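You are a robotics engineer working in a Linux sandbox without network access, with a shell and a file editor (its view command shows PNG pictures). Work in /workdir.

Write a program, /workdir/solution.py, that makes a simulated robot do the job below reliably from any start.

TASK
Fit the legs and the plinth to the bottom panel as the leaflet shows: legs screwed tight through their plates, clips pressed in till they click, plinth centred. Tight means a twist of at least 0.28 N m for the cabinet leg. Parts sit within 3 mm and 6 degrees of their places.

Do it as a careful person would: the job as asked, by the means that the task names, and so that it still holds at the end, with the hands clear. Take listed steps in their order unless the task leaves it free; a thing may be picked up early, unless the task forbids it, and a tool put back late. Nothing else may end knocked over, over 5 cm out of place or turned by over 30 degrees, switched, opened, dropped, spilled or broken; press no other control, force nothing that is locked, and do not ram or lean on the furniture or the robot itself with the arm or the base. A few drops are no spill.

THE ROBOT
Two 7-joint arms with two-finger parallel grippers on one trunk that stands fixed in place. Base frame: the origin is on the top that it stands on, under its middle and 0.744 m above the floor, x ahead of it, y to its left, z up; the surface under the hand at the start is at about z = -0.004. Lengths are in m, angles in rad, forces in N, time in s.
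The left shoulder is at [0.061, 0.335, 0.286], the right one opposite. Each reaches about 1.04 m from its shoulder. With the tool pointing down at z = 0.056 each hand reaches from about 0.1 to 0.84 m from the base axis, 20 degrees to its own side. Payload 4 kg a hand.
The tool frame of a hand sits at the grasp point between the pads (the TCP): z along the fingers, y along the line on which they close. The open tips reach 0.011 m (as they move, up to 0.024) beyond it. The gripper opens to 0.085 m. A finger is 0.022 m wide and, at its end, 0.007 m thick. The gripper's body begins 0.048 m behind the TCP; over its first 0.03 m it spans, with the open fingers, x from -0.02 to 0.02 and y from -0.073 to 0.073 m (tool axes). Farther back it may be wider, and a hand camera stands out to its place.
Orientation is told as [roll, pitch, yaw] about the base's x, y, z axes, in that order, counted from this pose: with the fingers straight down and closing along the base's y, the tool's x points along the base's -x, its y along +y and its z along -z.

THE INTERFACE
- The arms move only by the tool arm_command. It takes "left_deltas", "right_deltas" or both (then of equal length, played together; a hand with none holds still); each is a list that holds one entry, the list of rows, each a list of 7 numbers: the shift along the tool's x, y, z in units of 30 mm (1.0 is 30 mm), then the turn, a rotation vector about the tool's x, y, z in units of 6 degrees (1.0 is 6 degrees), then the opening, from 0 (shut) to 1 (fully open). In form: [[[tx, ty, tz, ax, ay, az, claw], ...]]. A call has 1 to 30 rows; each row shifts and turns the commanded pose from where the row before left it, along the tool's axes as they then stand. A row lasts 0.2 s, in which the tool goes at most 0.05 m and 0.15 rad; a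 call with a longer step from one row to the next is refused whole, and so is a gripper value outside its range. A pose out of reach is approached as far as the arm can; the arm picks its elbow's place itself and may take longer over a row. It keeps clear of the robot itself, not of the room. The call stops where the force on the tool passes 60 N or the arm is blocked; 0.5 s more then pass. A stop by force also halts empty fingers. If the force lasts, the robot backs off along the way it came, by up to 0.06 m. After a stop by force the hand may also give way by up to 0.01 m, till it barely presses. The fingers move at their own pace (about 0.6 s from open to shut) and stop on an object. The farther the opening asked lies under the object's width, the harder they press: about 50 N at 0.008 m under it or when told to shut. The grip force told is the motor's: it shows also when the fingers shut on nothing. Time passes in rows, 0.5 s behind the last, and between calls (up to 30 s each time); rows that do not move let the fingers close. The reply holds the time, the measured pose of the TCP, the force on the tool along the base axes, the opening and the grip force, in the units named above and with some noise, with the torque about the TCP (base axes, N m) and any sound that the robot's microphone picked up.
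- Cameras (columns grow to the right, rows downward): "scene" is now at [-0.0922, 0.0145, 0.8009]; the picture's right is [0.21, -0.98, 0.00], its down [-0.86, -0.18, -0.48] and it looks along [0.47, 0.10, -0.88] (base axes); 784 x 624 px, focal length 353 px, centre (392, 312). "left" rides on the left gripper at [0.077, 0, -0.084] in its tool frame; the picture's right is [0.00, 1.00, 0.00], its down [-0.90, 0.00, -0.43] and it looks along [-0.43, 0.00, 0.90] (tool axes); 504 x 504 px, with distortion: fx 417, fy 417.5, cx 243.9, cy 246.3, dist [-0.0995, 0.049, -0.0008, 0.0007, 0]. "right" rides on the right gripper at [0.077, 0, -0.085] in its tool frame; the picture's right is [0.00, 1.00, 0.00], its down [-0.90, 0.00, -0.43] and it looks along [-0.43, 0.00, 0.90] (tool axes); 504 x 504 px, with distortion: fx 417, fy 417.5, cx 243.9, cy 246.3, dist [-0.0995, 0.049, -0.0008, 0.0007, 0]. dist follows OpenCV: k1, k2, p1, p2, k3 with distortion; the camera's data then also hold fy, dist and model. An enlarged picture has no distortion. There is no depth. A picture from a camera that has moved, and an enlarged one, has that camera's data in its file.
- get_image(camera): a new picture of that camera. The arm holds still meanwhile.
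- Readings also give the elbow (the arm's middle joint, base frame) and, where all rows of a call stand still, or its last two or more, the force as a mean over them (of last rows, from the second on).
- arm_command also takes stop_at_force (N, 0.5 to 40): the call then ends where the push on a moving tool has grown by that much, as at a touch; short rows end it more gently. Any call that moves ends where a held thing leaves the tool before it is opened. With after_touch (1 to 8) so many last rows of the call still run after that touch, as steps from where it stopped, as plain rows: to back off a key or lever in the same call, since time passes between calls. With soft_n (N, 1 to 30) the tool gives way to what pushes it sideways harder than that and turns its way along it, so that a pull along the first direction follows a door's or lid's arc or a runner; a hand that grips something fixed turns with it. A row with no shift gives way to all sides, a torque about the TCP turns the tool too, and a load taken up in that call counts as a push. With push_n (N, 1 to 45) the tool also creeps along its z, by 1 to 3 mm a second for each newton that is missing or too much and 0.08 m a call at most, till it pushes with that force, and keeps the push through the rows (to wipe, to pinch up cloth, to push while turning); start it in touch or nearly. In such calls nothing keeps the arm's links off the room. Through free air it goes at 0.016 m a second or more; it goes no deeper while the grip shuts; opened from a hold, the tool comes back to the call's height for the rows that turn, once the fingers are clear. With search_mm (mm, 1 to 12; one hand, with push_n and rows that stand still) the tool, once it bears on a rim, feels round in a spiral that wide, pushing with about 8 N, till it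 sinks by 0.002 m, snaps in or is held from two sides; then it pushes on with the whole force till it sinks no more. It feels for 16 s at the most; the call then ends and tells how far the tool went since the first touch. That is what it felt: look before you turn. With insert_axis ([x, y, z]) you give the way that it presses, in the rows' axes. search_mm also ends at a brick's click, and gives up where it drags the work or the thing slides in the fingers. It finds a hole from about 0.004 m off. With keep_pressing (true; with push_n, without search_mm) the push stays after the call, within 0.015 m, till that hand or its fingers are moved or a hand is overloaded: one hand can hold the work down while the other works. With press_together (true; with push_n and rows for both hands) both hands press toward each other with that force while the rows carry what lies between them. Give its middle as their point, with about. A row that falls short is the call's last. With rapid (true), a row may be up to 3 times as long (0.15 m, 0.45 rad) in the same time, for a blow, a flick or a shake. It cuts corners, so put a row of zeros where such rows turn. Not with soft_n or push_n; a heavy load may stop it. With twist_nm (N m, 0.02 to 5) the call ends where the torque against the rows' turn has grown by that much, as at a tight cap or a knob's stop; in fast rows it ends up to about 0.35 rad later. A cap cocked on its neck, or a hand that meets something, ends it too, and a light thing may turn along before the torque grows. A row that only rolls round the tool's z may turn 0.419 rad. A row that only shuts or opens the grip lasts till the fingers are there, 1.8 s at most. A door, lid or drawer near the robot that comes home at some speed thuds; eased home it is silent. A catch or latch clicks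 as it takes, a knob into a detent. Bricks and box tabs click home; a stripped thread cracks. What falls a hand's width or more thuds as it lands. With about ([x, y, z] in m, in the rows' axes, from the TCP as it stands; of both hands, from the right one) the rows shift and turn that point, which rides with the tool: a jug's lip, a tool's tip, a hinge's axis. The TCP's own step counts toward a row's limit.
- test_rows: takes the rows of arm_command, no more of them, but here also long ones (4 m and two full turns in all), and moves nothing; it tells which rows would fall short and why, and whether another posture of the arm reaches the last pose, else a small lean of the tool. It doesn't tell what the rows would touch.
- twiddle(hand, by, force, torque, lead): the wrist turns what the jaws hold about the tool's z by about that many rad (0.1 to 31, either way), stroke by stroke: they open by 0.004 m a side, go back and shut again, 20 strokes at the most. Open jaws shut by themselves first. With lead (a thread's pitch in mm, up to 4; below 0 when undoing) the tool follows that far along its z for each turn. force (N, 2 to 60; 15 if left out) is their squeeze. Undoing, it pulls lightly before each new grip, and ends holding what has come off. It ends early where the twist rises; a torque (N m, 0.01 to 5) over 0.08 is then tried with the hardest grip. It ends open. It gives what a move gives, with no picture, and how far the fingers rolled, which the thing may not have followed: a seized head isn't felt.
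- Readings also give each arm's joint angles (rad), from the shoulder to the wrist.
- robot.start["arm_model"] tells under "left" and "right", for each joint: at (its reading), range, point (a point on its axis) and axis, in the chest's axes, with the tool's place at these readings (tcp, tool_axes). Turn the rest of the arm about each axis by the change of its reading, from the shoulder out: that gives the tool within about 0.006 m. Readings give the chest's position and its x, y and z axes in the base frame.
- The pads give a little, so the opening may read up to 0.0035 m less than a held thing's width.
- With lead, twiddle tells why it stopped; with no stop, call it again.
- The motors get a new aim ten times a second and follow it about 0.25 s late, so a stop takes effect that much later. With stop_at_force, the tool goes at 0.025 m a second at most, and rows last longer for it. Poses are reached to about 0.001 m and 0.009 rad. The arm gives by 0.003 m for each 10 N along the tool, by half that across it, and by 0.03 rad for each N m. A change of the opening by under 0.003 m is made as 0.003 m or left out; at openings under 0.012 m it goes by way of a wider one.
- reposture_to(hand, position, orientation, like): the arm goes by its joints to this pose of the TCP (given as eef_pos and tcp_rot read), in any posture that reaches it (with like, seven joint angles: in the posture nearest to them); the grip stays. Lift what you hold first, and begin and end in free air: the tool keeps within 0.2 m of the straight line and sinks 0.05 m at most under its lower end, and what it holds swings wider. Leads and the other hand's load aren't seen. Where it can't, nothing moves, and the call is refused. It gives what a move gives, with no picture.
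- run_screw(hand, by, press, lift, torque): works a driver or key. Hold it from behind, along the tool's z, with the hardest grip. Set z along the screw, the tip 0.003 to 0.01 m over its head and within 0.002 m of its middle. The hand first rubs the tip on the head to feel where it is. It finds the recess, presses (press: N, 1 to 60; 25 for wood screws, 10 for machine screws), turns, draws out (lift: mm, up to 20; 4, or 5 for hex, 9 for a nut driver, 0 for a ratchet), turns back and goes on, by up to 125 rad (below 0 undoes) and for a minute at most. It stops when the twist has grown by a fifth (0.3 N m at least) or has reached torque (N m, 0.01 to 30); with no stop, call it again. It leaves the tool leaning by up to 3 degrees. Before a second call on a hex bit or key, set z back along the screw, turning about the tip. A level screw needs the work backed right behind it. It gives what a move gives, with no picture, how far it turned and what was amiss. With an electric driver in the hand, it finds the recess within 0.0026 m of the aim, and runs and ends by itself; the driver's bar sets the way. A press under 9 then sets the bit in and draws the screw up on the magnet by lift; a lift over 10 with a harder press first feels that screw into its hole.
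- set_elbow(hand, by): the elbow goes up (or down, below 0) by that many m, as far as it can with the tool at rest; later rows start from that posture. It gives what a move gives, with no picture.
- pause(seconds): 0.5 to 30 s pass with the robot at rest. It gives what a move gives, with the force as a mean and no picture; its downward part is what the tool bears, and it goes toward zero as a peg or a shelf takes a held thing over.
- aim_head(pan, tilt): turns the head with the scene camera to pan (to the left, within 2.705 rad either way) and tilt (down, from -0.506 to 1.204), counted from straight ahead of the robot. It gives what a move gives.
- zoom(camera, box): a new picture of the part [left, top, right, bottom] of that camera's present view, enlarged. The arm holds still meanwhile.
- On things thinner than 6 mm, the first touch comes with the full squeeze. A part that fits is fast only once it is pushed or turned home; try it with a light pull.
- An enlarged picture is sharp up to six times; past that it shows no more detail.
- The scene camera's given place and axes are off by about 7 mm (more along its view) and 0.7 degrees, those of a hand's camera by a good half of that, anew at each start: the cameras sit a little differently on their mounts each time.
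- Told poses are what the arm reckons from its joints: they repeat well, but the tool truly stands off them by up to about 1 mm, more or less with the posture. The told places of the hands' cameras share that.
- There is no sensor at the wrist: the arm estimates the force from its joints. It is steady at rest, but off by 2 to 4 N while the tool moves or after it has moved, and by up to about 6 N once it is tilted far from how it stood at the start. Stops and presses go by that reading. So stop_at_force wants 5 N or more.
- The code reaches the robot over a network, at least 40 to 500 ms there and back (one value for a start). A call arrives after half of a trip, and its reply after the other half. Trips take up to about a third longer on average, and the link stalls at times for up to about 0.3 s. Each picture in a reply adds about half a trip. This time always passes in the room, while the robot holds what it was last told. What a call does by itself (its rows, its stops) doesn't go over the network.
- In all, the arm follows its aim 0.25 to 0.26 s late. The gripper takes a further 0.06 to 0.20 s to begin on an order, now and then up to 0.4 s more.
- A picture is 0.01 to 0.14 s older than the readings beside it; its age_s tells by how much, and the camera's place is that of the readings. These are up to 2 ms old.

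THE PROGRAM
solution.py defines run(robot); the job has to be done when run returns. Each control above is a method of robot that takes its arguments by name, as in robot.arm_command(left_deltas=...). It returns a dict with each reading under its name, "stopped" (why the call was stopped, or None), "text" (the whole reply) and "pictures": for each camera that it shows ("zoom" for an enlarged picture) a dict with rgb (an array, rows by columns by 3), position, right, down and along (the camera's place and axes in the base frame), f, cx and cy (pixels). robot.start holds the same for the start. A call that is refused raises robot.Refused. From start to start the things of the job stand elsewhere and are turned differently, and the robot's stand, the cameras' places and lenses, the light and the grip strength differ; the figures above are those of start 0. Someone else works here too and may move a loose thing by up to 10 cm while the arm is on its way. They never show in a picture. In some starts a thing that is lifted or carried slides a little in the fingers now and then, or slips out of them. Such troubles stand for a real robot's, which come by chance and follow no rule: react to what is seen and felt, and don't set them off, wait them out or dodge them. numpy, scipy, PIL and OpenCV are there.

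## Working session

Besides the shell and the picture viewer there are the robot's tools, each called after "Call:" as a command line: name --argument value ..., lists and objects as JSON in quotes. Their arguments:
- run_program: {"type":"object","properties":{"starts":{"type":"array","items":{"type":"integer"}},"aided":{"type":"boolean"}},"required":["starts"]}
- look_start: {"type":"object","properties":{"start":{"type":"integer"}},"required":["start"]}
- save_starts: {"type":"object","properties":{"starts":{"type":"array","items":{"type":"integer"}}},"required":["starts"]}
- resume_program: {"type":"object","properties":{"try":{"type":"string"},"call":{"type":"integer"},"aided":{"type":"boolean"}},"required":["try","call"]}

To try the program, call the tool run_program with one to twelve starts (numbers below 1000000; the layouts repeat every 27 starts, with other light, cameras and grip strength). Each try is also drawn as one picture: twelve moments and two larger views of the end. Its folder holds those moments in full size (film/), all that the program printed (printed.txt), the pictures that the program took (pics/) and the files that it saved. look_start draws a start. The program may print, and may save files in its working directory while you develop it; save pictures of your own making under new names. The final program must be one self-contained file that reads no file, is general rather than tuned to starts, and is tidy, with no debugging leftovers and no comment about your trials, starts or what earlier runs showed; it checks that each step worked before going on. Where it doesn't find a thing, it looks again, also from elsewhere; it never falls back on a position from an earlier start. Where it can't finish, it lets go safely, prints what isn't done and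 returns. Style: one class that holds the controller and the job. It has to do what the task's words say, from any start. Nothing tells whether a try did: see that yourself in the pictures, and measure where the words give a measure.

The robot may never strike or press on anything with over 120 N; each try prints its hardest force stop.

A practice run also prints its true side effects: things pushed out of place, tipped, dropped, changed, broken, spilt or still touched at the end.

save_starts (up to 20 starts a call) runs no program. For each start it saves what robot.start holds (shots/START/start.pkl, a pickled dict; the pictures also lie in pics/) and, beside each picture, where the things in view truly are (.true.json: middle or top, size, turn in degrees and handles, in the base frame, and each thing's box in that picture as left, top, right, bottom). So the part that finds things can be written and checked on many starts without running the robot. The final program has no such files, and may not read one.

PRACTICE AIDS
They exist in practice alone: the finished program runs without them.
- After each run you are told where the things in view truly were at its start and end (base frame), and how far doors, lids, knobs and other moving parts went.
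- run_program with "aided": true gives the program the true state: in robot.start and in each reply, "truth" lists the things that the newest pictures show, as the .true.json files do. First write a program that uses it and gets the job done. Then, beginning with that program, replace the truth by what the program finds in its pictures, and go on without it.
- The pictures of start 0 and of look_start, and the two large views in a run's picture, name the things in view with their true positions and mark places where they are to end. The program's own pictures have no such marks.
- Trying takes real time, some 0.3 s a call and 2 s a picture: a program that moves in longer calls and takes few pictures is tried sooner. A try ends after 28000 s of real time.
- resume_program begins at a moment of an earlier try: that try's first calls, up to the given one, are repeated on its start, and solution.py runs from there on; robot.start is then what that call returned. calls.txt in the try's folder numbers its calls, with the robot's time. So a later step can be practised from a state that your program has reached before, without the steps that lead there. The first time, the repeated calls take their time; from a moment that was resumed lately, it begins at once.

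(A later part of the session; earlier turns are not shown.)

```bash
cd /workdir && cat dev/lib.py dev/trace.py dev/full.py dev/sub.py dev/t13.py dev/t17.py dev/t18.py dev/t20.py dev/moved.py dev/v.py tr.sh; ls runs
```

```text
import glob,json,pickle,sys,time,os
open('/workdir/tmp/all.py','w').write(''.join(open(_f).read() for _f in sorted(glob.glob('/workdir/src/*.py'))))
exec(compile(open('/workdir/tmp/all.py').read(),'/workdir/tmp/all.py','exec'))
np.set_printoptions(precision=4,suppress=True,linewidth=170)
def load(path,corr=np.eye(4)):
    d=json.load(open(path.replace('.png','.json'))); d['rgb']=cv2.imread(path)[...,::-1].copy()
    if 'dist' in d:
        K=np.array([[d['f'],0,d['cx']-.5],[0,d['fy'],d['cy']-.5],[0,0,1]]); K2=K.copy(); K2[1,1]=d['f']
        d['rgb']=cv2.undistort(d['rgb'],K,np.array(d['dist']),None,K2)
    return make_view(d,corr)
def draw(view,items,k=1):
    im=cv2.resize(np.ascontiguousarray(view.rgb[...,::-1]),None,fx=k,fy=k,interpolation=cv2.INTER_CUBIC)
    for shape,pose in items:
        idx,px,n,o=drawn_edges(shape,pose,view)
        for p,oo in zip(px,o): cv2.circle(im,tuple(int(v) for v in np.round(((p+.5)*k-.5)*16)),14,(0,255,0) if oo else (255,255,0),-1,cv2.LINE_AA,4)
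    return im
def sheet(ims,cols,out='/workdir/tmp/a.png',size=None):
    if size: ims=[cv2.resize(i,None,fx=size/max(i.shape[:2]),fy=size/max(i.shape[:2]),interpolation=cv2.INTER_AREA) for i in ims]
    H=max(i.shape[0] for i in ims); W=max(i.shape[1] for i in ims)
    ims=[cv2.copyMakeBorder(i,0,H-i.shape[0],0,W-i.shape[1],0) for i in ims]
    while len(ims)%cols: ims.append(np.zeros_like(ims[0]))
    cv2.imwrite(out,np.vstack([np.hstack(ims[k:k+cols]) for k in range(0,len(ims),cols)]))
def show(T): return 'p=%s r=%s'%(np.round(place_of(T)*1e3,2),np.round(np.degrees(turn_of(T)),2))
M0=shift([0.0767,-0.0005,-0.0833]); M0[:3,:3]=np.c_[[0,1,0],unit(np.array([-0.9025,0,-0.4307])),unit(np.array([-0.4307,0,0.9025]))]
def records(run):
    run=run if run.startswith('/') else '/workdir/runs/'+run
    f=open(run+'/views.pkl','rb'); out=[]
    while True:
        try: d=pickle.load(f)
        except (EOFError,pickle.UnpicklingError): return out
        d['run']=run; out.append(d)
def unpack(d):
    v=load(d['run']+'/'+d['file'])
    for a,b in d.items(): setattr(v,a,b)
    v.blind=cv2.imdecode(d['blind'],0); return v
def offline(d):
    "a job object in the state of a recorded view"
    s=int(d['run'].split('start')[-1])%27
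    j=PlinthBaseJob(SimpleNamespace(start=pickle.load(open(f'/workdir/shots/{s}/start.pkl','rb'))))
    j.state.update(d['state']); j.bench=d['bench']; j.top=d['top']; j.mount=d['mount']; j.told_mount=d['told']
    j.things=[SimpleNamespace(**p) for p in d['parts']]; j.held={h:(SimpleNamespace(**x) if x else None) for h,x in d['held'].items()}
    return j
KIND={'bottom panel':'panel','leg plate':'plate','cabinet leg':'leg','plinth clip':'clip','plinth board':'plinth'}
def centre_of(kind): c=SHAPES[kind].corners; return (c.min(0)+c.max(0))/2
def upright_truth(t): k=KIND[t['name']]; return shift(t['centre'])@turn(Z,np.radians(t['yaw']))@shift(-centre_of(k))
DATA=sorted([os.path.basename(r) for r in glob.glob('/workdir/runs/01[012]_start*') if not r.endswith(('010_start0','011_start23'))],key=lambda r:int(r.split('start')[1]))
def scans_of(run):
    R=records(run)[9:]; S=[[unpack(d) for d in R[i:i+3]] for i in range(0,len(R)-2,3)]
    return [s for s in S if s[0].pose[2,3]>0.36],[s for s in S if s[0].pose[2,3]<=0.36],R[0]['bench'],all_truth(run)
def map_image(H,bench,u,truth=(),k=330):
    g=np.moveaxis(np.mgrid[0:int(0.8*k),0:int(1.5*k)],0,-1)/k
    P=(bench.back-g[...,:1])*bench.way+(u+0.75-g[...,1:])*bench.along
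    im=cv2.applyColorMap((np.sqrt(H[cell_of(P)].clip(0)/0.28)*255).astype(np.uint8),cv2.COLORMAP_TURBO)
    for t in truth:
        c=np.array(t['centre'])
        if KIND.get(t['name']) in('plate','leg','clip'): cv2.circle(im,(int((u+0.75-c@bench.along)*k),int((bench.back-c@bench.way)*k)),3,(255,255,255),1)
    return im
def all_truth(run):
    tr=pickle.load(open('/workdir/runs/'+run+'/truth.pkl','rb')) if os.path.exists('/workdir/runs/'+run+'/truth.pkl') else []
    for f in glob.glob('/workdir/shots/%d/pics/*.true.json'%(int(run.split('start')[1])%27)): tr+=json.load(open(f))['things']
    return list({(t['name'],tuple(t['centre'])):t for t in tr if 'centre' in t}.values())
def world(run,seated=('plate','leg')):
    "an offline job with the recorded stock, the given kinds already in their seats"
    import copy
    if '_W' not in globals(): globals()['_W']=pickle.load(open('/workdir/tmp/worlds.pkl','rb'))
    j=offline(records(run)[9]); j.things,j.heights,j.top=copy.deepcopy(_W[run]); j.panel=j.things[0]
    j.top=[x for x in all_truth(run) if x['name']=='bottom panel'][0]['foot_top_z'][0]; j.panel.pose[2,3]=j.top+0.016
    for kind in RESTING:
        for p in sorted(j.loose(kind),key=lambda p:-p.merit)[len(SEATS[kind]):]: j.forget(p)
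    for p in j.things:
        if p.kind in RESTING:
            if p.kind=='leg': p.pose=rolled_level(p.pose)
            sunk=j.top-apply(p.pose,SHAPES[p.kind].corners)[:,2].min(); p.pose=shift(sunk*(sunk>-0.006)*Z)@p.pose
    for kind in seated:
        for p,s in zip(j.loose(kind),SEATS[kind]): p.seat=s; p.fast=True
    j.move_panel(j.panel.pose); return j
def top_view(j,k=400,label=''):
    H=j.heights.copy()
    for p in j.things: stamp(H,SHAPES[p.kind],shift(-j.top*Z)@p.pose)
    b=j.bench; u=place_of(j.panel.pose)@b.along
    im=map_image(H,b,u,(),k); at=lambda c:(int((u+0.75-c@b.along)*k),int((b.back-c@b.way)*k))
    for a in j.arm.values(): cv2.circle(im,at(a.points[0]),int(0.05*k),(255,255,255),-1)
    cv2.circle(im,at(0*X),int(0.05*k),(128,128,128),-1)
    for c in apply(j.panel.pose,CLIP_SEATS): cv2.circle(im,at(c),4,(0,0,255),-1)
    for p in j.loose('clip'): cv2.arrowedLine(im,at(middle(p)),at(middle(p)+0.06*p.pose[:3,2]),(0,0,255),2,tipLength=0.3)
    cv2.putText(im,label,(4,20),0,0.7,(255,255,255),2); return im
def why_not(j,hand,tool,width,play):
    near=length(place_of(tool,-0.31*Z)-j.arm[hand].points[1])
    if tool[2,2]>-0.3 or abs(tool[2,1])>0.53: return ' '
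    balls=np.vstack([hand_balls(width+2*play),hand_balls(width)[FINGER_TIPS]]); balls[:,3]+=0.004*(balls[:,3]>0.01)
    B=carried_balls(balls,tool[None])
    if field_gap(j.field,B-[0,0,j.top,0]).min()<0: return 't'
    if ball_gap(B,MAST_BALLS)[0]<0: return 'm'
    if j.room_gap(B)[0]<0: return '_' if (B[0,:,2]-B[0,:,3]).min()<j.top+0.001 else 'w'
    if j.hand_gap(balls,tool[None])[0]<0: return 'c'
    if near>0.73: return 'f'
    if near<0.23: return 'n'
    path=np.stack([lifted(tool,HOVER),tool])[None]
    c=j.best_posture(hand,path,None)[1][0]
    if c<np.inf: return str(min(int(c),9))
    a,room=solve_posture(j.arm[hand],np.repeat(path[0],5,0),np.tile(SWINGS,2)); room=room.reshape(2,5).min(0)
    if room.max()<0.03: return 'j'
    return 'a'


# ======== dev tracing
import time as _time, pickle as _pickle
np.set_printoptions(precision=4,suppress=True,linewidth=170)
def show(T): return 'p=(%.1f %.1f %.1f) r=(%.1f %.1f %.1f)'%(*place_of(T)*1e3,*np.degrees(turn_of(T)))
_LOG=open('trace.txt','w',buffering=1); _T0=_time.time(); _VIEWS=open('views.pkl','wb'); _N=[0]
def log(*a): print(*a,file=_LOG)
_call=PlinthBaseJob.call
def _traced(self,name,**k):
    t=_time.time(); c0=self.state.get('clock')
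    h=k.get('hand') or ('left' if 'left_deltas' in k else 'right' if 'right_deltas' in k else None)
    q0=self.posture(h) if h else None
    try: r=_call(self,name,**k)
    except RuntimeError as e: log('   REFUSED',name,e,{a:np.round(b,3) if isinstance(b,list) else b for a,b in k.items() if 'deltas' not in a}); raise
    _N[0]+=1
    if h and name!='test_rows':
        extra={a:b for a,b in k.items() if 'deltas' not in a and a not in('hand','position','orientation','like')}
        if 'like' in k: extra='dq %.2f off %.2f q %s'%(np.abs(q0-k['like']).max(),np.abs(self.posture(h)-k['like']).max(),np.round(self.posture(h),2))
        news={a:b for a,b in r.items() if not a.startswith(('left','right','chest','head','hardest','stops so')) and a not in('text','pictures','truth','clock','stopped')}
        log('   #%d t=%.1f(+%.1f) real %.0f(+%.1f)'%(_N[0],r['clock'],r['clock']-c0,_time.time()-_T0,_time.time()-t),name[:9],h[0],'p',r[h+'_eef_pos'],'F',r[h+'_force'],'T',r[h+'_wrist_torque'],'w',r[h+'_opening'],r[h+'_grasp_force'],extra or '',('STOP '+r['stopped']) if r['stopped'] else '',news or '')
    return r
PlinthBaseJob.call=_traced
_look=PlinthBaseJob.look; _NV=[0]
def _tlook(self,camera,*a,**k):
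    v=_look(self,camera,*a,**k); import sys,glob
    v.n=_NV[0]; _NV[0]+=1
    d={a:b for a,b in vars(v).items() if a not in('colour','rgb','blind')}
    d.update(blind=cv2.imencode('.png',v.blind)[1],file=max(glob.glob('pics/*_zoom.png'),key=lambda f:int(f[5:].split('_')[0])),camera=camera,why=[n for n in (sys._getframe(i).f_code.co_name for i in (1,2,3,4)) if n not in('_l2','_tlook','<listcomp>','<genexpr>')][0],truth=self.state.get('truth'),
             state={a:b for a,b in self.state.items() if a.startswith(('left_','right_','clock'))},bench=self.bench,top=self.top,mount=dict(self.mount),told=dict(self.told_mount),
             parts=[dict(vars(p)) for p in self.things],held={h:(dict(vars(x)) if x else None) for h,x in self.held.items()})
    _pickle.dump(d,_VIEWS); _VIEWS.flush()
    log('   view',v.n,camera,d['why'],d['file'])
    return v
PlinthBaseJob.look=_tlook
def _watch(name):
    f=getattr(PlinthBaseJob,name)
    def g(self,*a,**k):
        t=_time.process_time(); log('>',name,*[np.round(x,3) if isinstance(x,np.ndarray) and x.ndim==1 else (x.kind,np.round(place_of(x.pose),3)) if hasattr(x,'kind') else x if isinstance(x,(str,int,float)) else '' for x in a])
        try: return f(self,*a,**k)
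        except RuntimeError as e: log('FAIL',name,e); raise
    setattr(PlinthBaseJob,name,g)
for _n in ('scan','make_room','inspect','pick','set_down','tighten','insert','press','centre','review','search','recover','plan','advance'):
    if hasattr(PlinthBaseJob,_n): _watch(_n)
def checkpoint(j,tag=''):
    d={a:b for a,b in vars(j).items() if a not in('robot','field','first','state')}
    d['first']={c:SimpleNamespace(pose=v.pose,f=v.f,centre=v.centre,size=v.size) for c,v in j.first.items()}
    d['state']={a:b for a,b in j.state.items() if a!='pictures'}; d['heights']=cv2.imencode('.png',(j.heights*1e4).astype(np.uint16))[1]
    _pickle.dump(d,open('ck_%d.pkl'%_N[0],'wb')); log('CHECKPOINT',_N[0],tag)
def restore(robot,run,n):
    j=PlinthBaseJob.__new__(PlinthBaseJob); vars(j).update(_pickle.load(open('/workdir/runs/%s/ck_%d.pkl'%(run,n),'rb')))
    j.heights=cv2.imdecode(j.heights,-1).astype(np.float32)*1e-4
    j.robot=robot; j.state.update(robot.start); j.map_obstacles(); _N[0]=n
    return j
def run(robot):
    j=PlinthBaseJob(robot); j.begin(); j.work(); checkpoint(j,'end')
def sub(f,a,b,n=1):
    f=f if f.startswith('/') else '/workdir/src/'+f
    s=open(f).read(); assert s.count(a)>=1,(f,a); assert n==0 or s.count(a)==n,(s.count(a),a); open(f,'w').write(s.replace(a,b))
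def redef(f,name,new):
    "replace a whole def (top-level or method) by new text"
    import re
    f=f if f.startswith('/') else '/workdir/src/'+f
    L=open(f).read().split('\n')
    i=[k for k,l in enumerate(L) if re.match(r'\s*def '+name+r'\(',l)]; assert len(i)==1,(name,i); i=i[0]
    ind=len(L[i])-len(L[i].lstrip()); j=i+1
    while j<len(L) and (not L[j].strip() or len(L[j])-len(L[j].lstrip())>ind): j+=1
    while not L[j-1].strip(): j-=1
    new=new.strip('\n')
    if not new:
        while j<len(L) and not L[j].strip(): j+=1
    open(f,'w').write('\n'.join(L[:i]+(new.split('\n') if new else [])+L[j:]))
exec(open('dev/lib.py').read())
LINE=[]
log=lambda *a:LINE.append(' '.join(map(str,a)))
W=pickle.load(open('tmp/worlds.pkl','rb'))
for run in DATA:
    if len(sys.argv)>1 and run.split('start')[1] not in sys.argv[1:]: continue
    j=offline(records(run)[9]); j.things,j.heights,j.top=W[run]; j.panel=j.things[0]; line=run[9:]; t=time.time()
    j.top=[x for x in all_truth(run) if x['name']=='bottom panel'][0]['foot_top_z'][0]; j.panel.pose[2,3]=j.top+0.016
    for p in j.things:
        if p.kind in RESTING:
            if p.kind=='leg': p.pose=rolled_level(p.pose)
            sunk=j.top-apply(p.pose,SHAPES[p.kind].corners)[:,2].min(); p.pose=shift(sunk*(sunk>-0.0025)*Z)@p.pose
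    for kind in SEATS:
        line+=' |'
        parts=sorted(j.loose(kind),key=lambda p:-p.merit)[:len(SEATS[kind])]; fails=0
        while parts and fails<len(parts):
            p=parts.pop(0)
            for k in range(4):
                try: pl=j.plan(p)
                except RuntimeError: line+=' NONE%s'%np.round(middle(p)[:2],2); parts.append(p); fails+=1; break
                p.pose=pl.goal; line+=' %s%.1f'%(pl.hand[0],pl.cost); fails=0
                if pl.seat is not None: p.seat=pl.seat; break
                line+='>'
        for p,s in zip(parts,j.free_seats(kind)): p.seat=s
        j.move_panel(j.panel.pose)
        for p in j.seated(kind):
            try:
                if kind=='leg': s,h=j.plan_tightening(p); line+=' T%s/%s%.1f/%.0f'%(LINE[-1].split()[1],s.hand[0],s.arc,np.degrees(turn_of(s.grasp@FINGERS_DOWN)[1]))
                if kind=='clip': s=j.plan_touch(p,PRESSES,0); line+=' P%.1f'%s.cost
            except RuntimeError: line+=' NOFAST'
    print(line,round(time.time()-t),flush=True)
exec(open('dev/lib.py').read())
log=lambda *a:None
ims=[]
for run in DATA:
    if run.split('start')[1] not in sys.argv[1:] or run=='012_start23': continue
    j=world(run); ims.append(top_view(j,330,run[9:]))
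sheet(ims,3)
exec(open('dev/lib.py').read())
log=lambda *a:None
G=GRASPS['clip']; tilts=np.arange(-180,180,10)
for run in DATA:
    if run.split('start')[1] not in sys.argv[2:] or run=='012_start23': continue
    j=world(run); j.map_obstacles(); print(run)
    for p in ([make_thing('clip',T) for T in j.panel.pose@SEATS['clip']] if sys.argv[1]=='s' else j.loose('clip')):
        j.map_obstacles(p); ks=range(13,26) if sys.argv[1]=='s' else range(36)
        for hand in HANDS:
            print(' ',hand[0],middle(p)[:2].round(2),' | '.join(''.join(why_not(j,hand,p.pose@w@G.pose[g(k)],G.width[g(k)],0.003) for k in ks).strip() for g in (lambda k:3*k+2,lambda k:108+2*k+1) for w in SAME_WAYS['clip']))
exec(open('dev/lib.py').read())
log=lambda *a:None
NAME={v:k for k,v in KIND.items()}; ims=[]; rnd=np.random.default_rng(1)
for run in ('020_start2','020_start9','020_start12','020_start23'):
    R=records(run); n=0
    for a,d in zip(R,R[1:]):
        if a['why']!='see_held' or d['why']!='insert': continue
        d=a; h=d['held'][d['camera']]; k=h['kind']
        if k!=sys.argv[1]: continue
        v=unpack(d); t0=time.time(); N=v.tool@SLIPS@inverse(v.tool)
        T,s=refit(k,v.tool@h['pose'],N,[v],NEARLY); c=place_of(T,centre_of(k)); t1=time.time()-t0
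        tr=min([np.array(x['centre']) for x in d['truth'] if x['name']==NAME[k]] or [c+1],key=lambda x:length(x-c))
        tip=(0,0,-DEPTH[k]); o=''
        for i in range(4):
            T2,s2=refit(k,v.tool@shift(rnd.normal(0,0.005,3)*[1,0,1])@turn(Y,rnd.normal(0,0.15))@h['pose'],N,[v],NEARLY); o+=' %.1f/%.2f'%(length(place_of(T2,tip)-place_of(T,tip))*1e3,s2)
        print(run[9:],d['n'],'%.2f'%s,'%.1fs'%t1,'tip',(place_of(inverse(v.tool)@T,tip)*1e3-place_of(h['pose'],tip)*1e3).round(1),'err',((c-tr)@v.pose[:3,:3]*1e3).round(1),o)
        ims.append(draw(v,[(SHAPES[k],T)]))
sheet(ims[::2][:8],4,size=350,out='tmp/%s.png'%sys.argv[1])
# usage: moved.py run : when things other than the handled one moved, by the truth
exec(open('/workdir/dev/lib.py').read())
for a in sys.argv[1:]:
  run=sorted(glob.glob('/workdir/runs/'+a+'*'))[0]; last={}; print(run[14:])
  for d in records(run):
    tr=d['truth'] or []
    if isinstance(tr,dict): tr=sum([v if isinstance(v,list) else v.get('things',[]) for v in tr.values()],[])
    for t in tr:
        if t['name'] in('bottom panel','plinth board','plinth rest','leg holder','plate holder') and 'centre' in t:
            c=np.array(t['centre']); o=last.get(t['name'])
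            if o is not None and length(c-o[0])>0.004: print(' ',t['name'],'views',o[1],d['n'],d['why'],'t',d['state']['clock'],np.round((c-o[0])*1e3),round(t['yaw']-o[2]))
            last[t['name']]=(c,d['n'],t['yaw'])
# usage: v.py run n1 n2 ...  : recorded views with the believed things drawn in
exec(open('/workdir/dev/lib.py').read())
run=sorted(glob.glob('/workdir/runs/'+sys.argv[1]+'*'))[0]; R={d['n']:d for d in records(run)}; ims=[]
ns=[int(a) for a in sys.argv[2:] if a.isdigit()] or [n for n,d in R.items() if d['why'] in sys.argv[2:]]
for n in ns:
    d=R[n]; v=unpack(d); e=R.get(n+1,d)
    items=[(SHAPES[p['kind']],p['pose']) for p in e['parts']]
    h=e['held'].get(d['camera']) or d['held'].get(d['camera'])
    if h and d['held'].get(d['camera']): items.append((SHAPES[h['kind']],v.tool@h['pose']))
    im=draw(v,[] if 'raw' in sys.argv else items); cv2.putText(im,'%d %s'%(n,d['why']),(4,16),0,0.55,(255,0,255),2); ims.append(im)
c=min(len(ims),4 if len(ims)>6 else 3); sheet(ims,c,size=min(504,1400//c))
#!/bin/bash
# compact trace
grep -hv "^   view\|reposture\|^left_\|^right_\|^clock\|^chest\|^head\|make_room\|^> scan" $(ls -d /workdir/runs/$1* | head -1)/trace.txt | sed 's/real [0-9]*([+0-9.]*) //; s/arm_comma //; s/STOP stopped in row \([0-9]*\) ([a-z ]*): \(.\{30\}\).*/STOP \1 \2/' | cut -c1-${2:-260}
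003_start2
005_start2
006_start2
007_start2
008_start0
008_start2
009_start0
009_start2
010_start0
010_start10
010_start19
010_start21
011_start0
011_start12
011_start15
011_start16
011_start18
011_start20
011_start22
011_start23
011_start24
011_start4
011_start5
011_start9
012_start14
012_start2
012_start23
013_start2
013_start23
014_start2
015_start2
016_start2
017_start2
018_start2
019_start2
020_start12
020_start2
020_start23
020_start9
021_start2
```

View /workdir/start0/pics/000_scene.png

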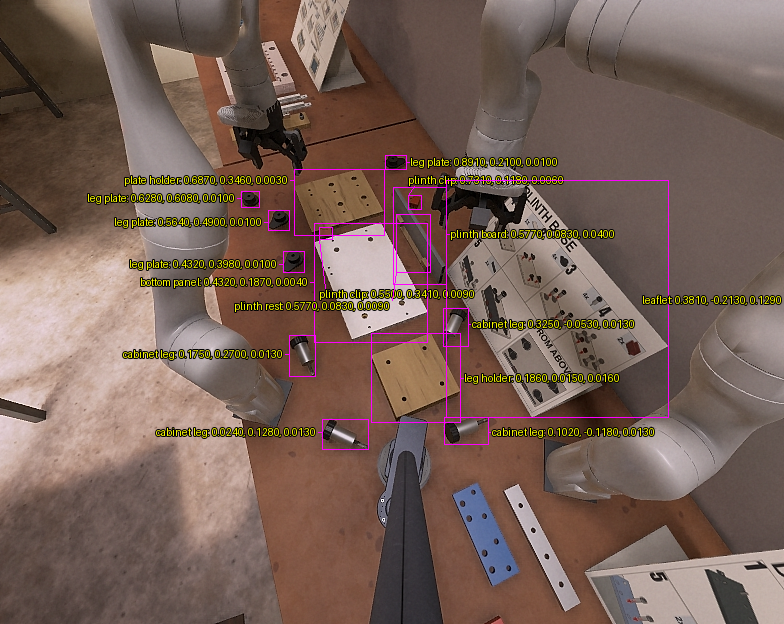

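```bash
cd /workdir && (time python3 dev/t13.py 2>&1 | tail -20) && python3 dev/t17.py 0 2 4 5 9 10 12 14 15 16 18 19 20 21 22 23 24
```

```text
0 | l0.6 l1.0 l0.8 l0.9 | r5.1> l0.7 l5.0> l0.5 r5.7> l0.8 l1.3 T1.5/r1.2/0 T1.5/l1.2/0 T1.5/l1.2/0 T1.6/l1.2/0 | l7.1> l2.6 l9.5> r3.3 P0.2 P0.1 | l0.3 16
2 | r0.9 l0.5 l0.6 r0.6 | r1.6 r5.1> l0.9 r1.2 r1.5 T1.6/l1.2/0 T5.9/r0.8/30 T1.6/l1.2/0 T3.5/r1.2/-10 | l5.6> r2.1 l6.8> r2.9 P0.1 P0.2 | l0.2 29
4 | l0.9 l0.6 l1.0 l1.2 | l5.7> r0.7 l4.8> r0.7 r5.6> l0.9 l5.2> l0.8 T1.5/r1.2/0 T1.6/r1.2/0 T2.7/l1.2/0 T1.4/l1.2/0 | NONE[0.37 0.73] NONE[0.16 0.46] P1.4 P2.9 | r1.2 19
5 | l0.9 r0.7 r1.6 l2.4 | l0.7 r6.1> l1.1 r1.5 l4.9> l0.7 T4.5/l1.2/-20 T2.3/l1.2/0 T4.4/r0.8/-20 T1.7/r1.2/0 | NONE[0.28 0.62] NONE[0.46 0.7 ] NOFAST NOFAST | l3.2 12
9 | l0.6 r1.0 l1.1 l0.9 | r0.5 r0.9 l0.5 r1.1 T1.6/l1.2/0 T1.5/r1.2/0 T2.7/r1.2/0 T1.6/l1.2/0 | l7.4> l3.0 r7.0> l3.0 P0.1 P0.1 | r0.2 36
10 | l1.2 r1.4 l0.9 l3.5 | l5.5> r0.4 l0.7 r1.3 r0.9 T2.0/l1.2/0 T1.7/r1.2/0 T1.6/l1.2/0 T1.6/r1.2/0 | l6.1> l2.6 NONE[0.08 0.05] P0.1 P0.1 | r0.3 29
12 | r0.9 r1.1 r0.6 l1.1 | r2.6 r1.2 r1.2 r1.8 T1.5/r1.2/0 T3.4/r1.2/-10 T1.6/l1.2/0 T1.6/l1.2/0 | l2.7 r0.7 P0.2 P0.2 | l0.3 34
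14 | l1.4 l0.6 l1.1 l1.0 | r0.7 l1.9 l5.1> l1.1 r5.9> l0.9 T2.1/l1.2/0 T1.8/l1.2/0 T1.6/r1.2/0 T4.4/l0.8/-10 | NONE[0.59 0.32] NONE[0.83 0.51] P2.4 P0.2 | l0.9 14
15 | l0.6 r0.6 r0.7 l0.8 | r5.7> l0.7 l4.9> l0.6 l1.1 l6.9> r0.5 T1.6/r1.2/0 T1.6/r1.2/0 T1.8/l1.2/0 T3.7/l1.2/-10 | l7.8> r2.4 NONE[0.09 0.46] P0.1 P0.2 | r0.4 27
16 | l0.7 l0.5 l1.0 r1.6 | r5.4> l0.5 r5.1> r0.8 r1.0 r1.3 T1.6/l1.2/0 T1.6/l1.2/0 T3.6/r1.2/-10 T1.9/r1.2/0 | l6.7> l2.9 P0.1 | l0.4 33
18 | r1.3 l0.9 l0.4 r1.5 | r4.0 l2.3 r5.2> l0.5 l1.7 T1.6/r1.2/0 T1.6/l1.2/0 T1.6/l1.2/0 T4.2/r0.8/-10 | l6.8> r2.3 l8.6> l4.0 P0.1 P0.1 | r0.2 38
19 | l0.4 l0.9 l0.7 r0.9 | l6.0> r0.5 l6.1> l0.5 r0.8 l5.0> r0.7 T1.6/r1.2/0 T1.5/r1.2/0 T1.5/l1.2/0 T1.7/l1.2/0 | r6.1> r1.7 NONE[0.4  0.26] P0.2 P0.2 | l0.3 31
20 | l1.7 l0.7 l1.4 l1.5 | l5.3> l1.0 r1.1 l1.2 l5.1> l1.1 T1.9/l1.2/0 T4.4/l0.8/-10 T1.9/l1.2/0 T7.8/l0.5/10 | l5.9> r1.5 l6.0> l1.9 P1.7 P0.1 | l0.5 9
21 | l0.8 l1.2 l0.9 l2.3 | l0.5 l0.5 l2.2 r4.8> l1.1 T1.6/l1.2/0 T6.4/r0.5/30 T4.0/l0.8/0 T1.7/l1.2/0 | l2.6 NONE[0.42 1.05] P0.2 P0.8 | l0.3 7
22 | l0.8 l0.8 l0.5 l1.5 | r6.2> r0.4 l2.1 r4.5> r0.5 l1.4 T1.5/l1.2/0 T2.5/r1.2/10 T1.5/r1.2/0 T1.5/l1.2/0 | NONE[0.72 0.46] NONE[0.27 0.56] P0.3 P1.5 | l0.6 16
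23 | l1.1 l0.9 l1.6 l0.9 | l5.3> l0.9 r0.6 l5.1> l0.5 l1.4 T1.5/l1.2/0 T1.5/l1.2/0 T1.5/r1.2/0 T1.6/l1.2/0 | l6.8> l2.2 l8.3> r3.9 P0.2 P0.2 | l0.2 16
24 | l0.9 l1.0 r0.8 l0.8 | r2.0 r1.1 l1.3 r2.2 T4.5/l1.2/-20 T1.7/r1.2/0 T1.6/r1.2/0 T1.9/l1.2/0 | NONE[0.31 0.75] NONE[0.5  0.58] P2.7 P3.9 | r1.2 15
real	6m23.849s
user	9m59.527s
sys	1m35.320s
```

View /workdir/tmp/a.png

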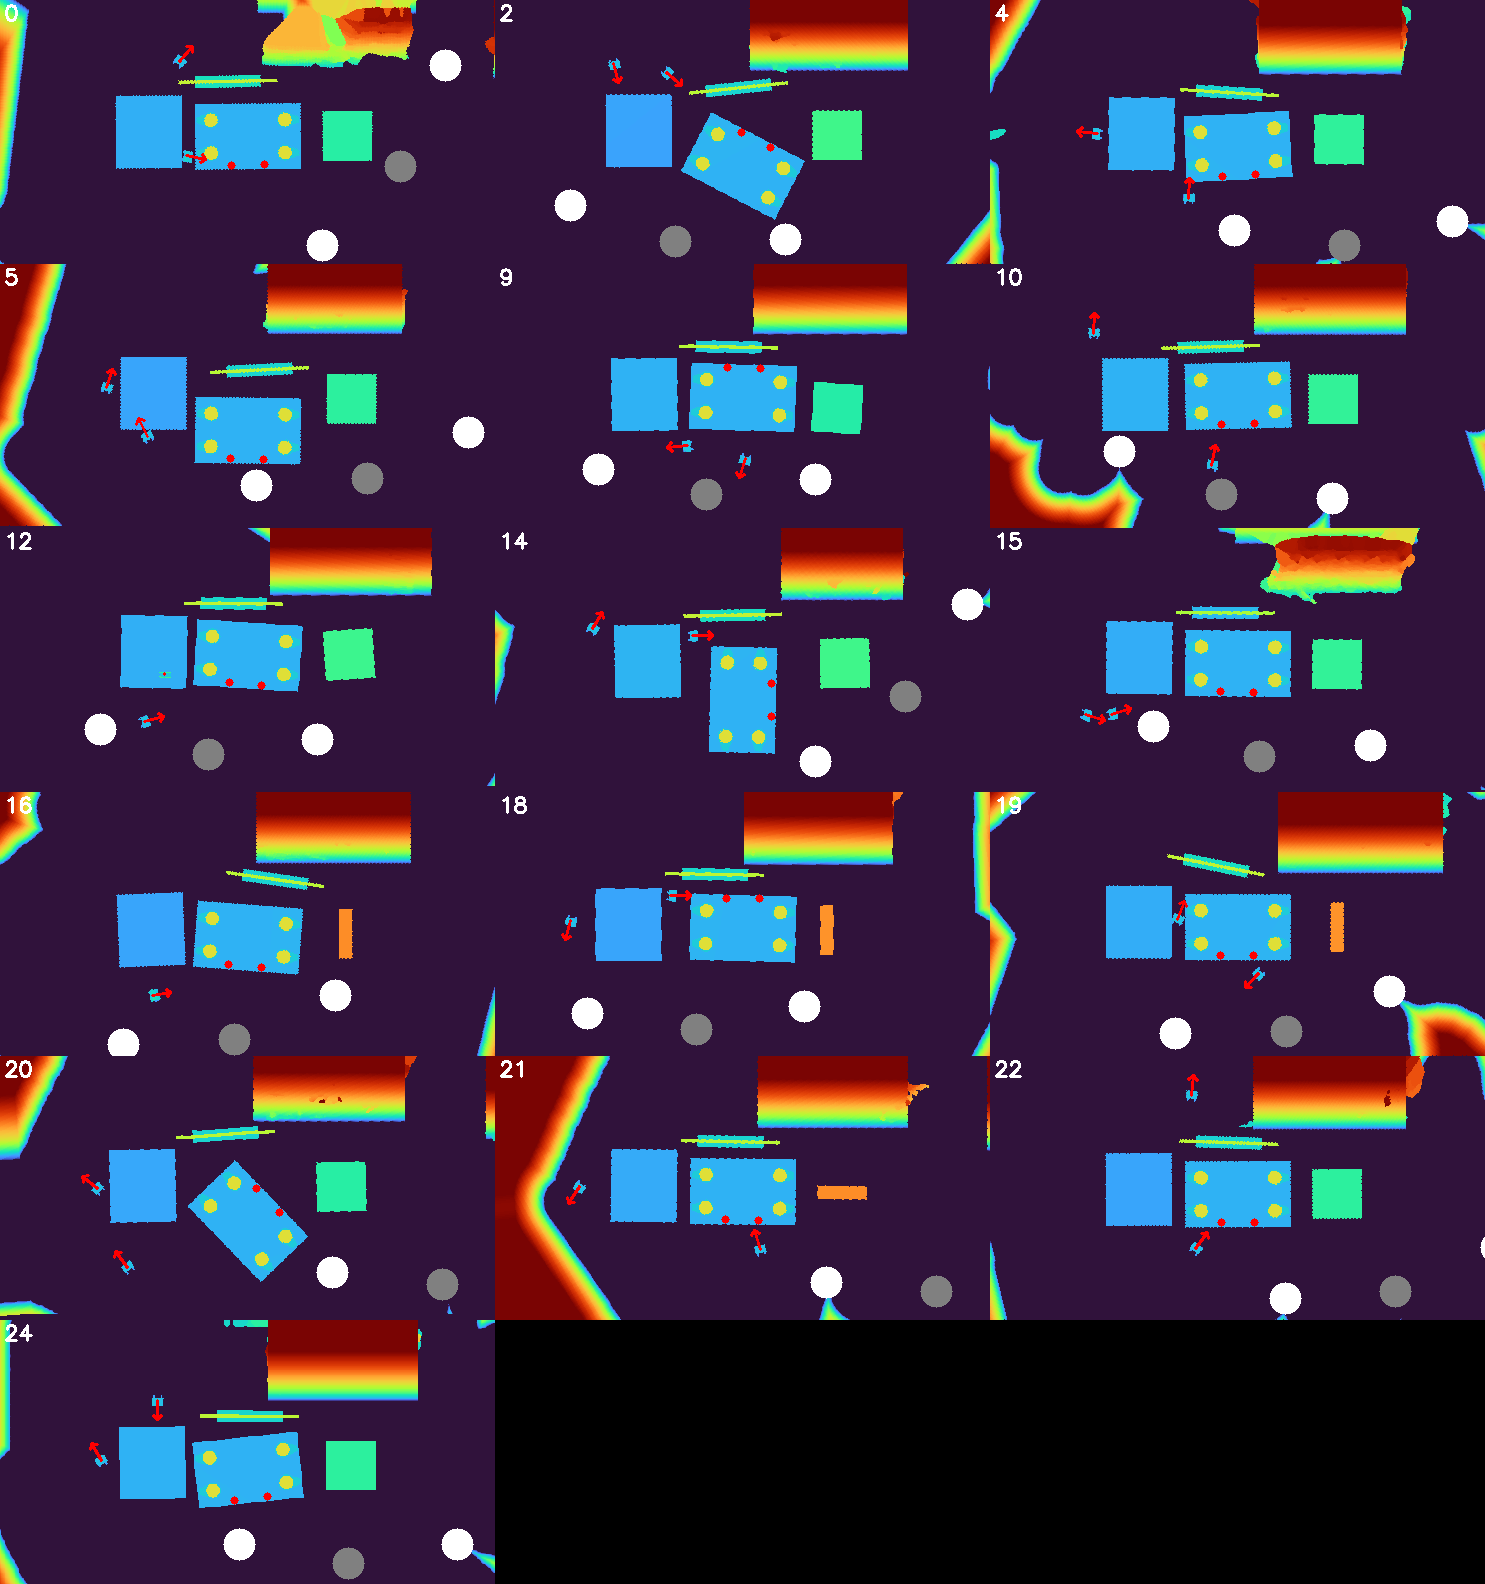

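```bash
cd /workdir && cp -r src tmp/src_020 && ./tr.sh 020_start2 200 | grep -n "" | sed -n '/> tighten/,/leg at/p' | tail -32
```

```text
938:   #869 t=1354.0(+1.7) r p [0.1767, -0.2437, 0.1093] F [0.4, -0.2, 1.4] T [0.08, -0.08, 0.15] w 0.042 43.4   
939:   #870 t=1355.2(+1.2) r p [0.1769, -0.2437, 0.1093] F [0.3, 0.0, 2.1] T [0.28, 0.19, 0.16] w 0.042 44.1   
940:   #871 t=1358.0(+2.8) r p [0.1803, -0.2478, 0.1089] F [0.5, 0.5, 0.8] T [0.01, 0.02, 0.18] w 0.042 43.8 {'twist_nm': 0.5}  
941:stroke 14.431417580399984 0 [0.01, 0.02, 0.18] [-0.2 -4.8  3.8] [0.5 0.5 0.8] [-1.3  0.3  0.5] [ 0.321  0.278  0.031  2.471 -0.216  0.726 -0.211]
942:   #872 t=1358.9(+0.9) r p [0.1803, -0.2478, 0.1089] F [0.5, 0.2, 0.6] T [0.01, 0.03, 0.21] w 0.0552 0.1   
943:   #873 t=1361.9(+3.0) r p [0.1757, -0.2437, 0.11] F [0.8, 1.9, -0.5] T [-0.19, 0.13, 0.09] w 0.0552 0.1   
944:   #874 t=1363.6(+1.7) r p [0.176, -0.2435, 0.1103] F [1.3, 2.1, 0.8] T [-0.13, 0.1, 0.03] w 0.0416 43.4   
945:   #875 t=1364.6(+1.0) r p [0.1763, -0.243, 0.1102] F [1.3, 1.4, 0.0] T [-0.01, 0.01, 0.08] w 0.0416 43.2   
946:   #876 t=1367.5(+2.9) r p [0.1803, -0.2479, 0.1099] F [0.2, 2.0, 4.0] T [-0.24, 0.15, 0.19] w 0.0416 43.4 {'twist_nm': 0.5}  
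947:stroke 16.03760288757957 0 [-0.24, 0.15, 0.19] [-0.2 -4.9  4.8] [0.2 2.  4. ] [-0.2 -1.5  1.2] [ 0.333  0.276  0.047  2.47  -0.222  0.733 -0.209]
948:   #877 t=1369.0(+1.5) r p [0.1802, -0.2479, 0.1099] F [0.3, 0.7, 0.1] T [0.0, 0.04, 0.17] w 0.0552 0.2   
949:   #878 t=1371.9(+2.9) r p [0.1758, -0.2442, 0.11] F [-0.1, 1.2, -0.3] T [0.07, -0.05, 0.18] w 0.0552 0.1   
950:   #879 t=1373.6(+1.7) r p [0.1762, -0.244, 0.1103] F [0.0, 2.0, 0.7] T [0.04, -0.01, 0.26] w 0.0412 43.6   
951:   #880 t=1374.6(+1.0) r p [0.1766, -0.2439, 0.1104] F [0.1, 0.2, 0.8] T [0.28, -0.05, 0.19] w 0.0412 43.8   
952:   #881 t=1381.2(+6.6) r p [0.1794, -0.2474, 0.1103] F [1.7, 1.8, -0.6] T [-0.12, 0.28, 0.23] w 0.0412 43.1 {'twist_nm': 0.5}  
953:   #882 t=1382.0(+0.8) r p [0.1794, -0.2475, 0.1103] F [1.2, 1.4, -0.4] T [-0.13, 0.18, 0.11] w 0.0412 43.9 {'twist_nm': 0.5}  
954:stroke 17.640469716847313 0 [-0.13, 0.18, 0.11] [-1.1 -4.5  5.2] [ 1.2  1.4 -0.4] [-2.5 -0.1  1.2] [ 0.319  0.272  0.024  2.473 -0.215  0.73  -0.22 ]
955:   #883 t=1383.2(+1.2) r p [0.1794, -0.2475, 0.1103] F [1.2, 1.3, -0.5] T [-0.16, 0.16, 0.12] w 0.056 0.1   
956:   #884 t=1386.1(+2.9) r p [0.1755, -0.2433, 0.1122] F [-0.1, 0.5, -0.8] T [-0.03, 0.03, 0.12] w 0.056 0.0   
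957:   #885 t=1387.8(+1.7) r p [0.1754, -0.243, 0.1123] F [0.9, 2.2, 0.6] T [0.03, 0.05, 0.23] w 0.0412 43.9   
958:   #886 t=1388.8(+1.0) r p [0.1759, -0.2428, 0.1123] F [0.0, 2.1, 0.7] T [-0.06, -0.09, 0.14] w 0.0412 44.3   
959:   #887 t=1394.5(+5.7) r p [0.1791, -0.2459, 0.1119] F [1.4, 2.0, 0.8] T [-0.2, -0.03, 0.08] w 0.0412 43.4 {'twist_nm': 0.5} STOP 25 the torque grew by the amount 
960:stroke 18.877492335054576 1 [-0.2, -0.03, 0.08] [-1.4 -2.9  6.8] [1.4 2.  0.8] [-3.2 -0.3  2.1] [ 0.396  0.288 -0.068  2.433 -0.08   0.764 -0.143]
961:   #888 t=1395.6(+1.1) r p [0.1792, -0.2459, 0.1119] F [0.2, 1.3, 0.7] T [-0.12, -0.01, 0.15] w 0.056 0.1   
962:   #889 t=1398.0(+2.4) r p [0.1748, -0.2428, 0.1131] F [0.4, -0.1, -0.6] T [0.15, 0.09, 0.21] w 0.056 0.1   
963:   #890 t=1399.7(+1.7) r p [0.1752, -0.2425, 0.1132] F [1.5, -0.3, -0.4] T [0.2, 0.2, -0.05] w 0.0416 44.1   
964:   #891 t=1400.7(+1.0) r p [0.1752, -0.2425, 0.1132] F [-0.7, 0.6, 0.0] T [0.15, 0.01, 0.6] w 0.0412 43.7   
965:   #892 t=1402.5(+1.8) r p [0.1755, -0.243, 0.1131] F [-0.5, -0.3, 0.2] T [0.3, 0.39, 0.2] w 0.0416 43.4 {'twist_nm': 0.5} STOP 5 the torque grew by the amount 
966:stroke 19.129192557690608 2 [0.3, 0.39, 0.2] [-5.  0.  8.] [-0.5 -0.3  0.2] [-2.4  1.1  0.5] [ 0.642  0.284 -0.288  2.449  0.257  0.77   0.093]
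967:   #893 t=1404.0(+1.5) r p [0.1755, -0.2429, 0.1131] F [0.1, -0.5, -0.2] T [0.19, 0.01, 0.19] w 0.0552 0.1   
968:   #894 t=1405.3(+1.3) r p [0.1777, -0.2444, 0.1134] F [0.3, -0.2, 0.8] T [0.13, -0.12, 0.19] w 0.0552 0.0   
969:leg at p=(0.6 -3.0 -3.4) r=(-0.0 0.0 35.0) 0.41123566595004496
```

```bash
cd /workdir && for r in runs/020_start*; do grep "^stroke" $r/trace.txt | awk '$3>0{printf "%.2f/%d ", $2,$3}'; echo; done; grep -h "twist_nm" runs/01[3-9]*/trace.txt | grep STOP | cut -c1-200 | head -12; cat dev/e5.py | head -40
```

```text
19.03/1 19.14/2 19.06/1 19.13/2 18.89/1 19.02/2 18.98/1 19.09/2 
19.12/1 19.54/2 18.81/1 19.31/2 18.97/1 19.21/2 18.88/1 19.13/2 
19.05/1 19.17/2 18.96/1 19.05/2 19.02/1 19.21/2 18.96/1 19.02/2 
19.02/1 19.12/2 18.89/1 19.24/2 19.09/1 19.17/2 18.91/1 18.99/2 
   #242 t=383.2(+3.6) real 233(+15.0) arm_comma l p [0.2482, -0.039, 0.0397] F [-0.6, -0.7, 0.4] T [0.24, -0.25, 0.08] w 0.0 24.4 {'push_n': 20, 'twist_nm': 0.6} STOP stopped in row 14 (left hand): th
def descend(j,hand,goal,f=8):
    s=j.line(hand,shift(-0.003*Z)@goal,0.0015,stop_at_force=f)
    log('SHORT',(place_of(j.tool(hand))-place_of(goal))*1e3,s)
def truth(j,hand,*names):
    j.look(hand)
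    for t in j.state['truth']:
        if any(n in t['name'] for n in names) and length(np.array(t['centre'])-place_of(j.panel.pose))<0.17: log('TRUTH',t)
def run(robot):
    j=restore(robot,'013_start2',163)
    for k in range(2):
        checkpoint(j,'leg')
        p=max(j.loose('leg'),key=lambda p:p.merit)
        while True:
            j.inspect(p)
            plan=j.plan(p,j.free_seats('leg')); log('plan',plan.hand,plan.cost,show(plan.grasp@FINGERS_DOWN)); h=plan.hand
            j.pick(p,plan)
            if plan.seat is not None: break
            j.map_obstacles(); j.go(h,plan.above); goal=plan.goal@inverse(j.held[h].pose); j.glide(h,shift(0.01*Z)@goal,0.015); descend(j,h,goal,6)
            p=j.release(plan)
        goal=j.bring(plan,0.04); descend(j,h,goal)
        p=j.release(plan); p.seat=plan.seat; truth(j,h,'cabinet','panel')
        checkpoint(j,'stands')
        j.map_obstacles(p)
        tools=shift(place_of(p.pose,0.057*Z)+(finger_reach(0.0414)-0.009)*Z)@SAME_WAYS['leg']@FINGERS_DOWN
        tools[:,:2,3]=place_of(j.panel.pose@plan.seat)[:2]
        q,c=j.best_posture(h,np.stack([shift(0.05*Z)@tools,tools],1),j.posture(h)); i=c.argmin()
        j.grip(h,0.055); j.map_obstacles(); j.go(h,q[i]); j.look(h); j.line(h,tools[i],0.005,stop_at_force=8); j.look(h)
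        checkpoint(j,'over')
        for n in range(3):
            r=j.call('twiddle',hand=h,by=12 if k==0 else 31,lead=1.25,torque=0.4); log(r['text'][:700]); truth(j,h,'cabinet','panel')
        j.glide(h,shift(0.07*Z)@j.tool(h))
    checkpoint(j,'legs')
```

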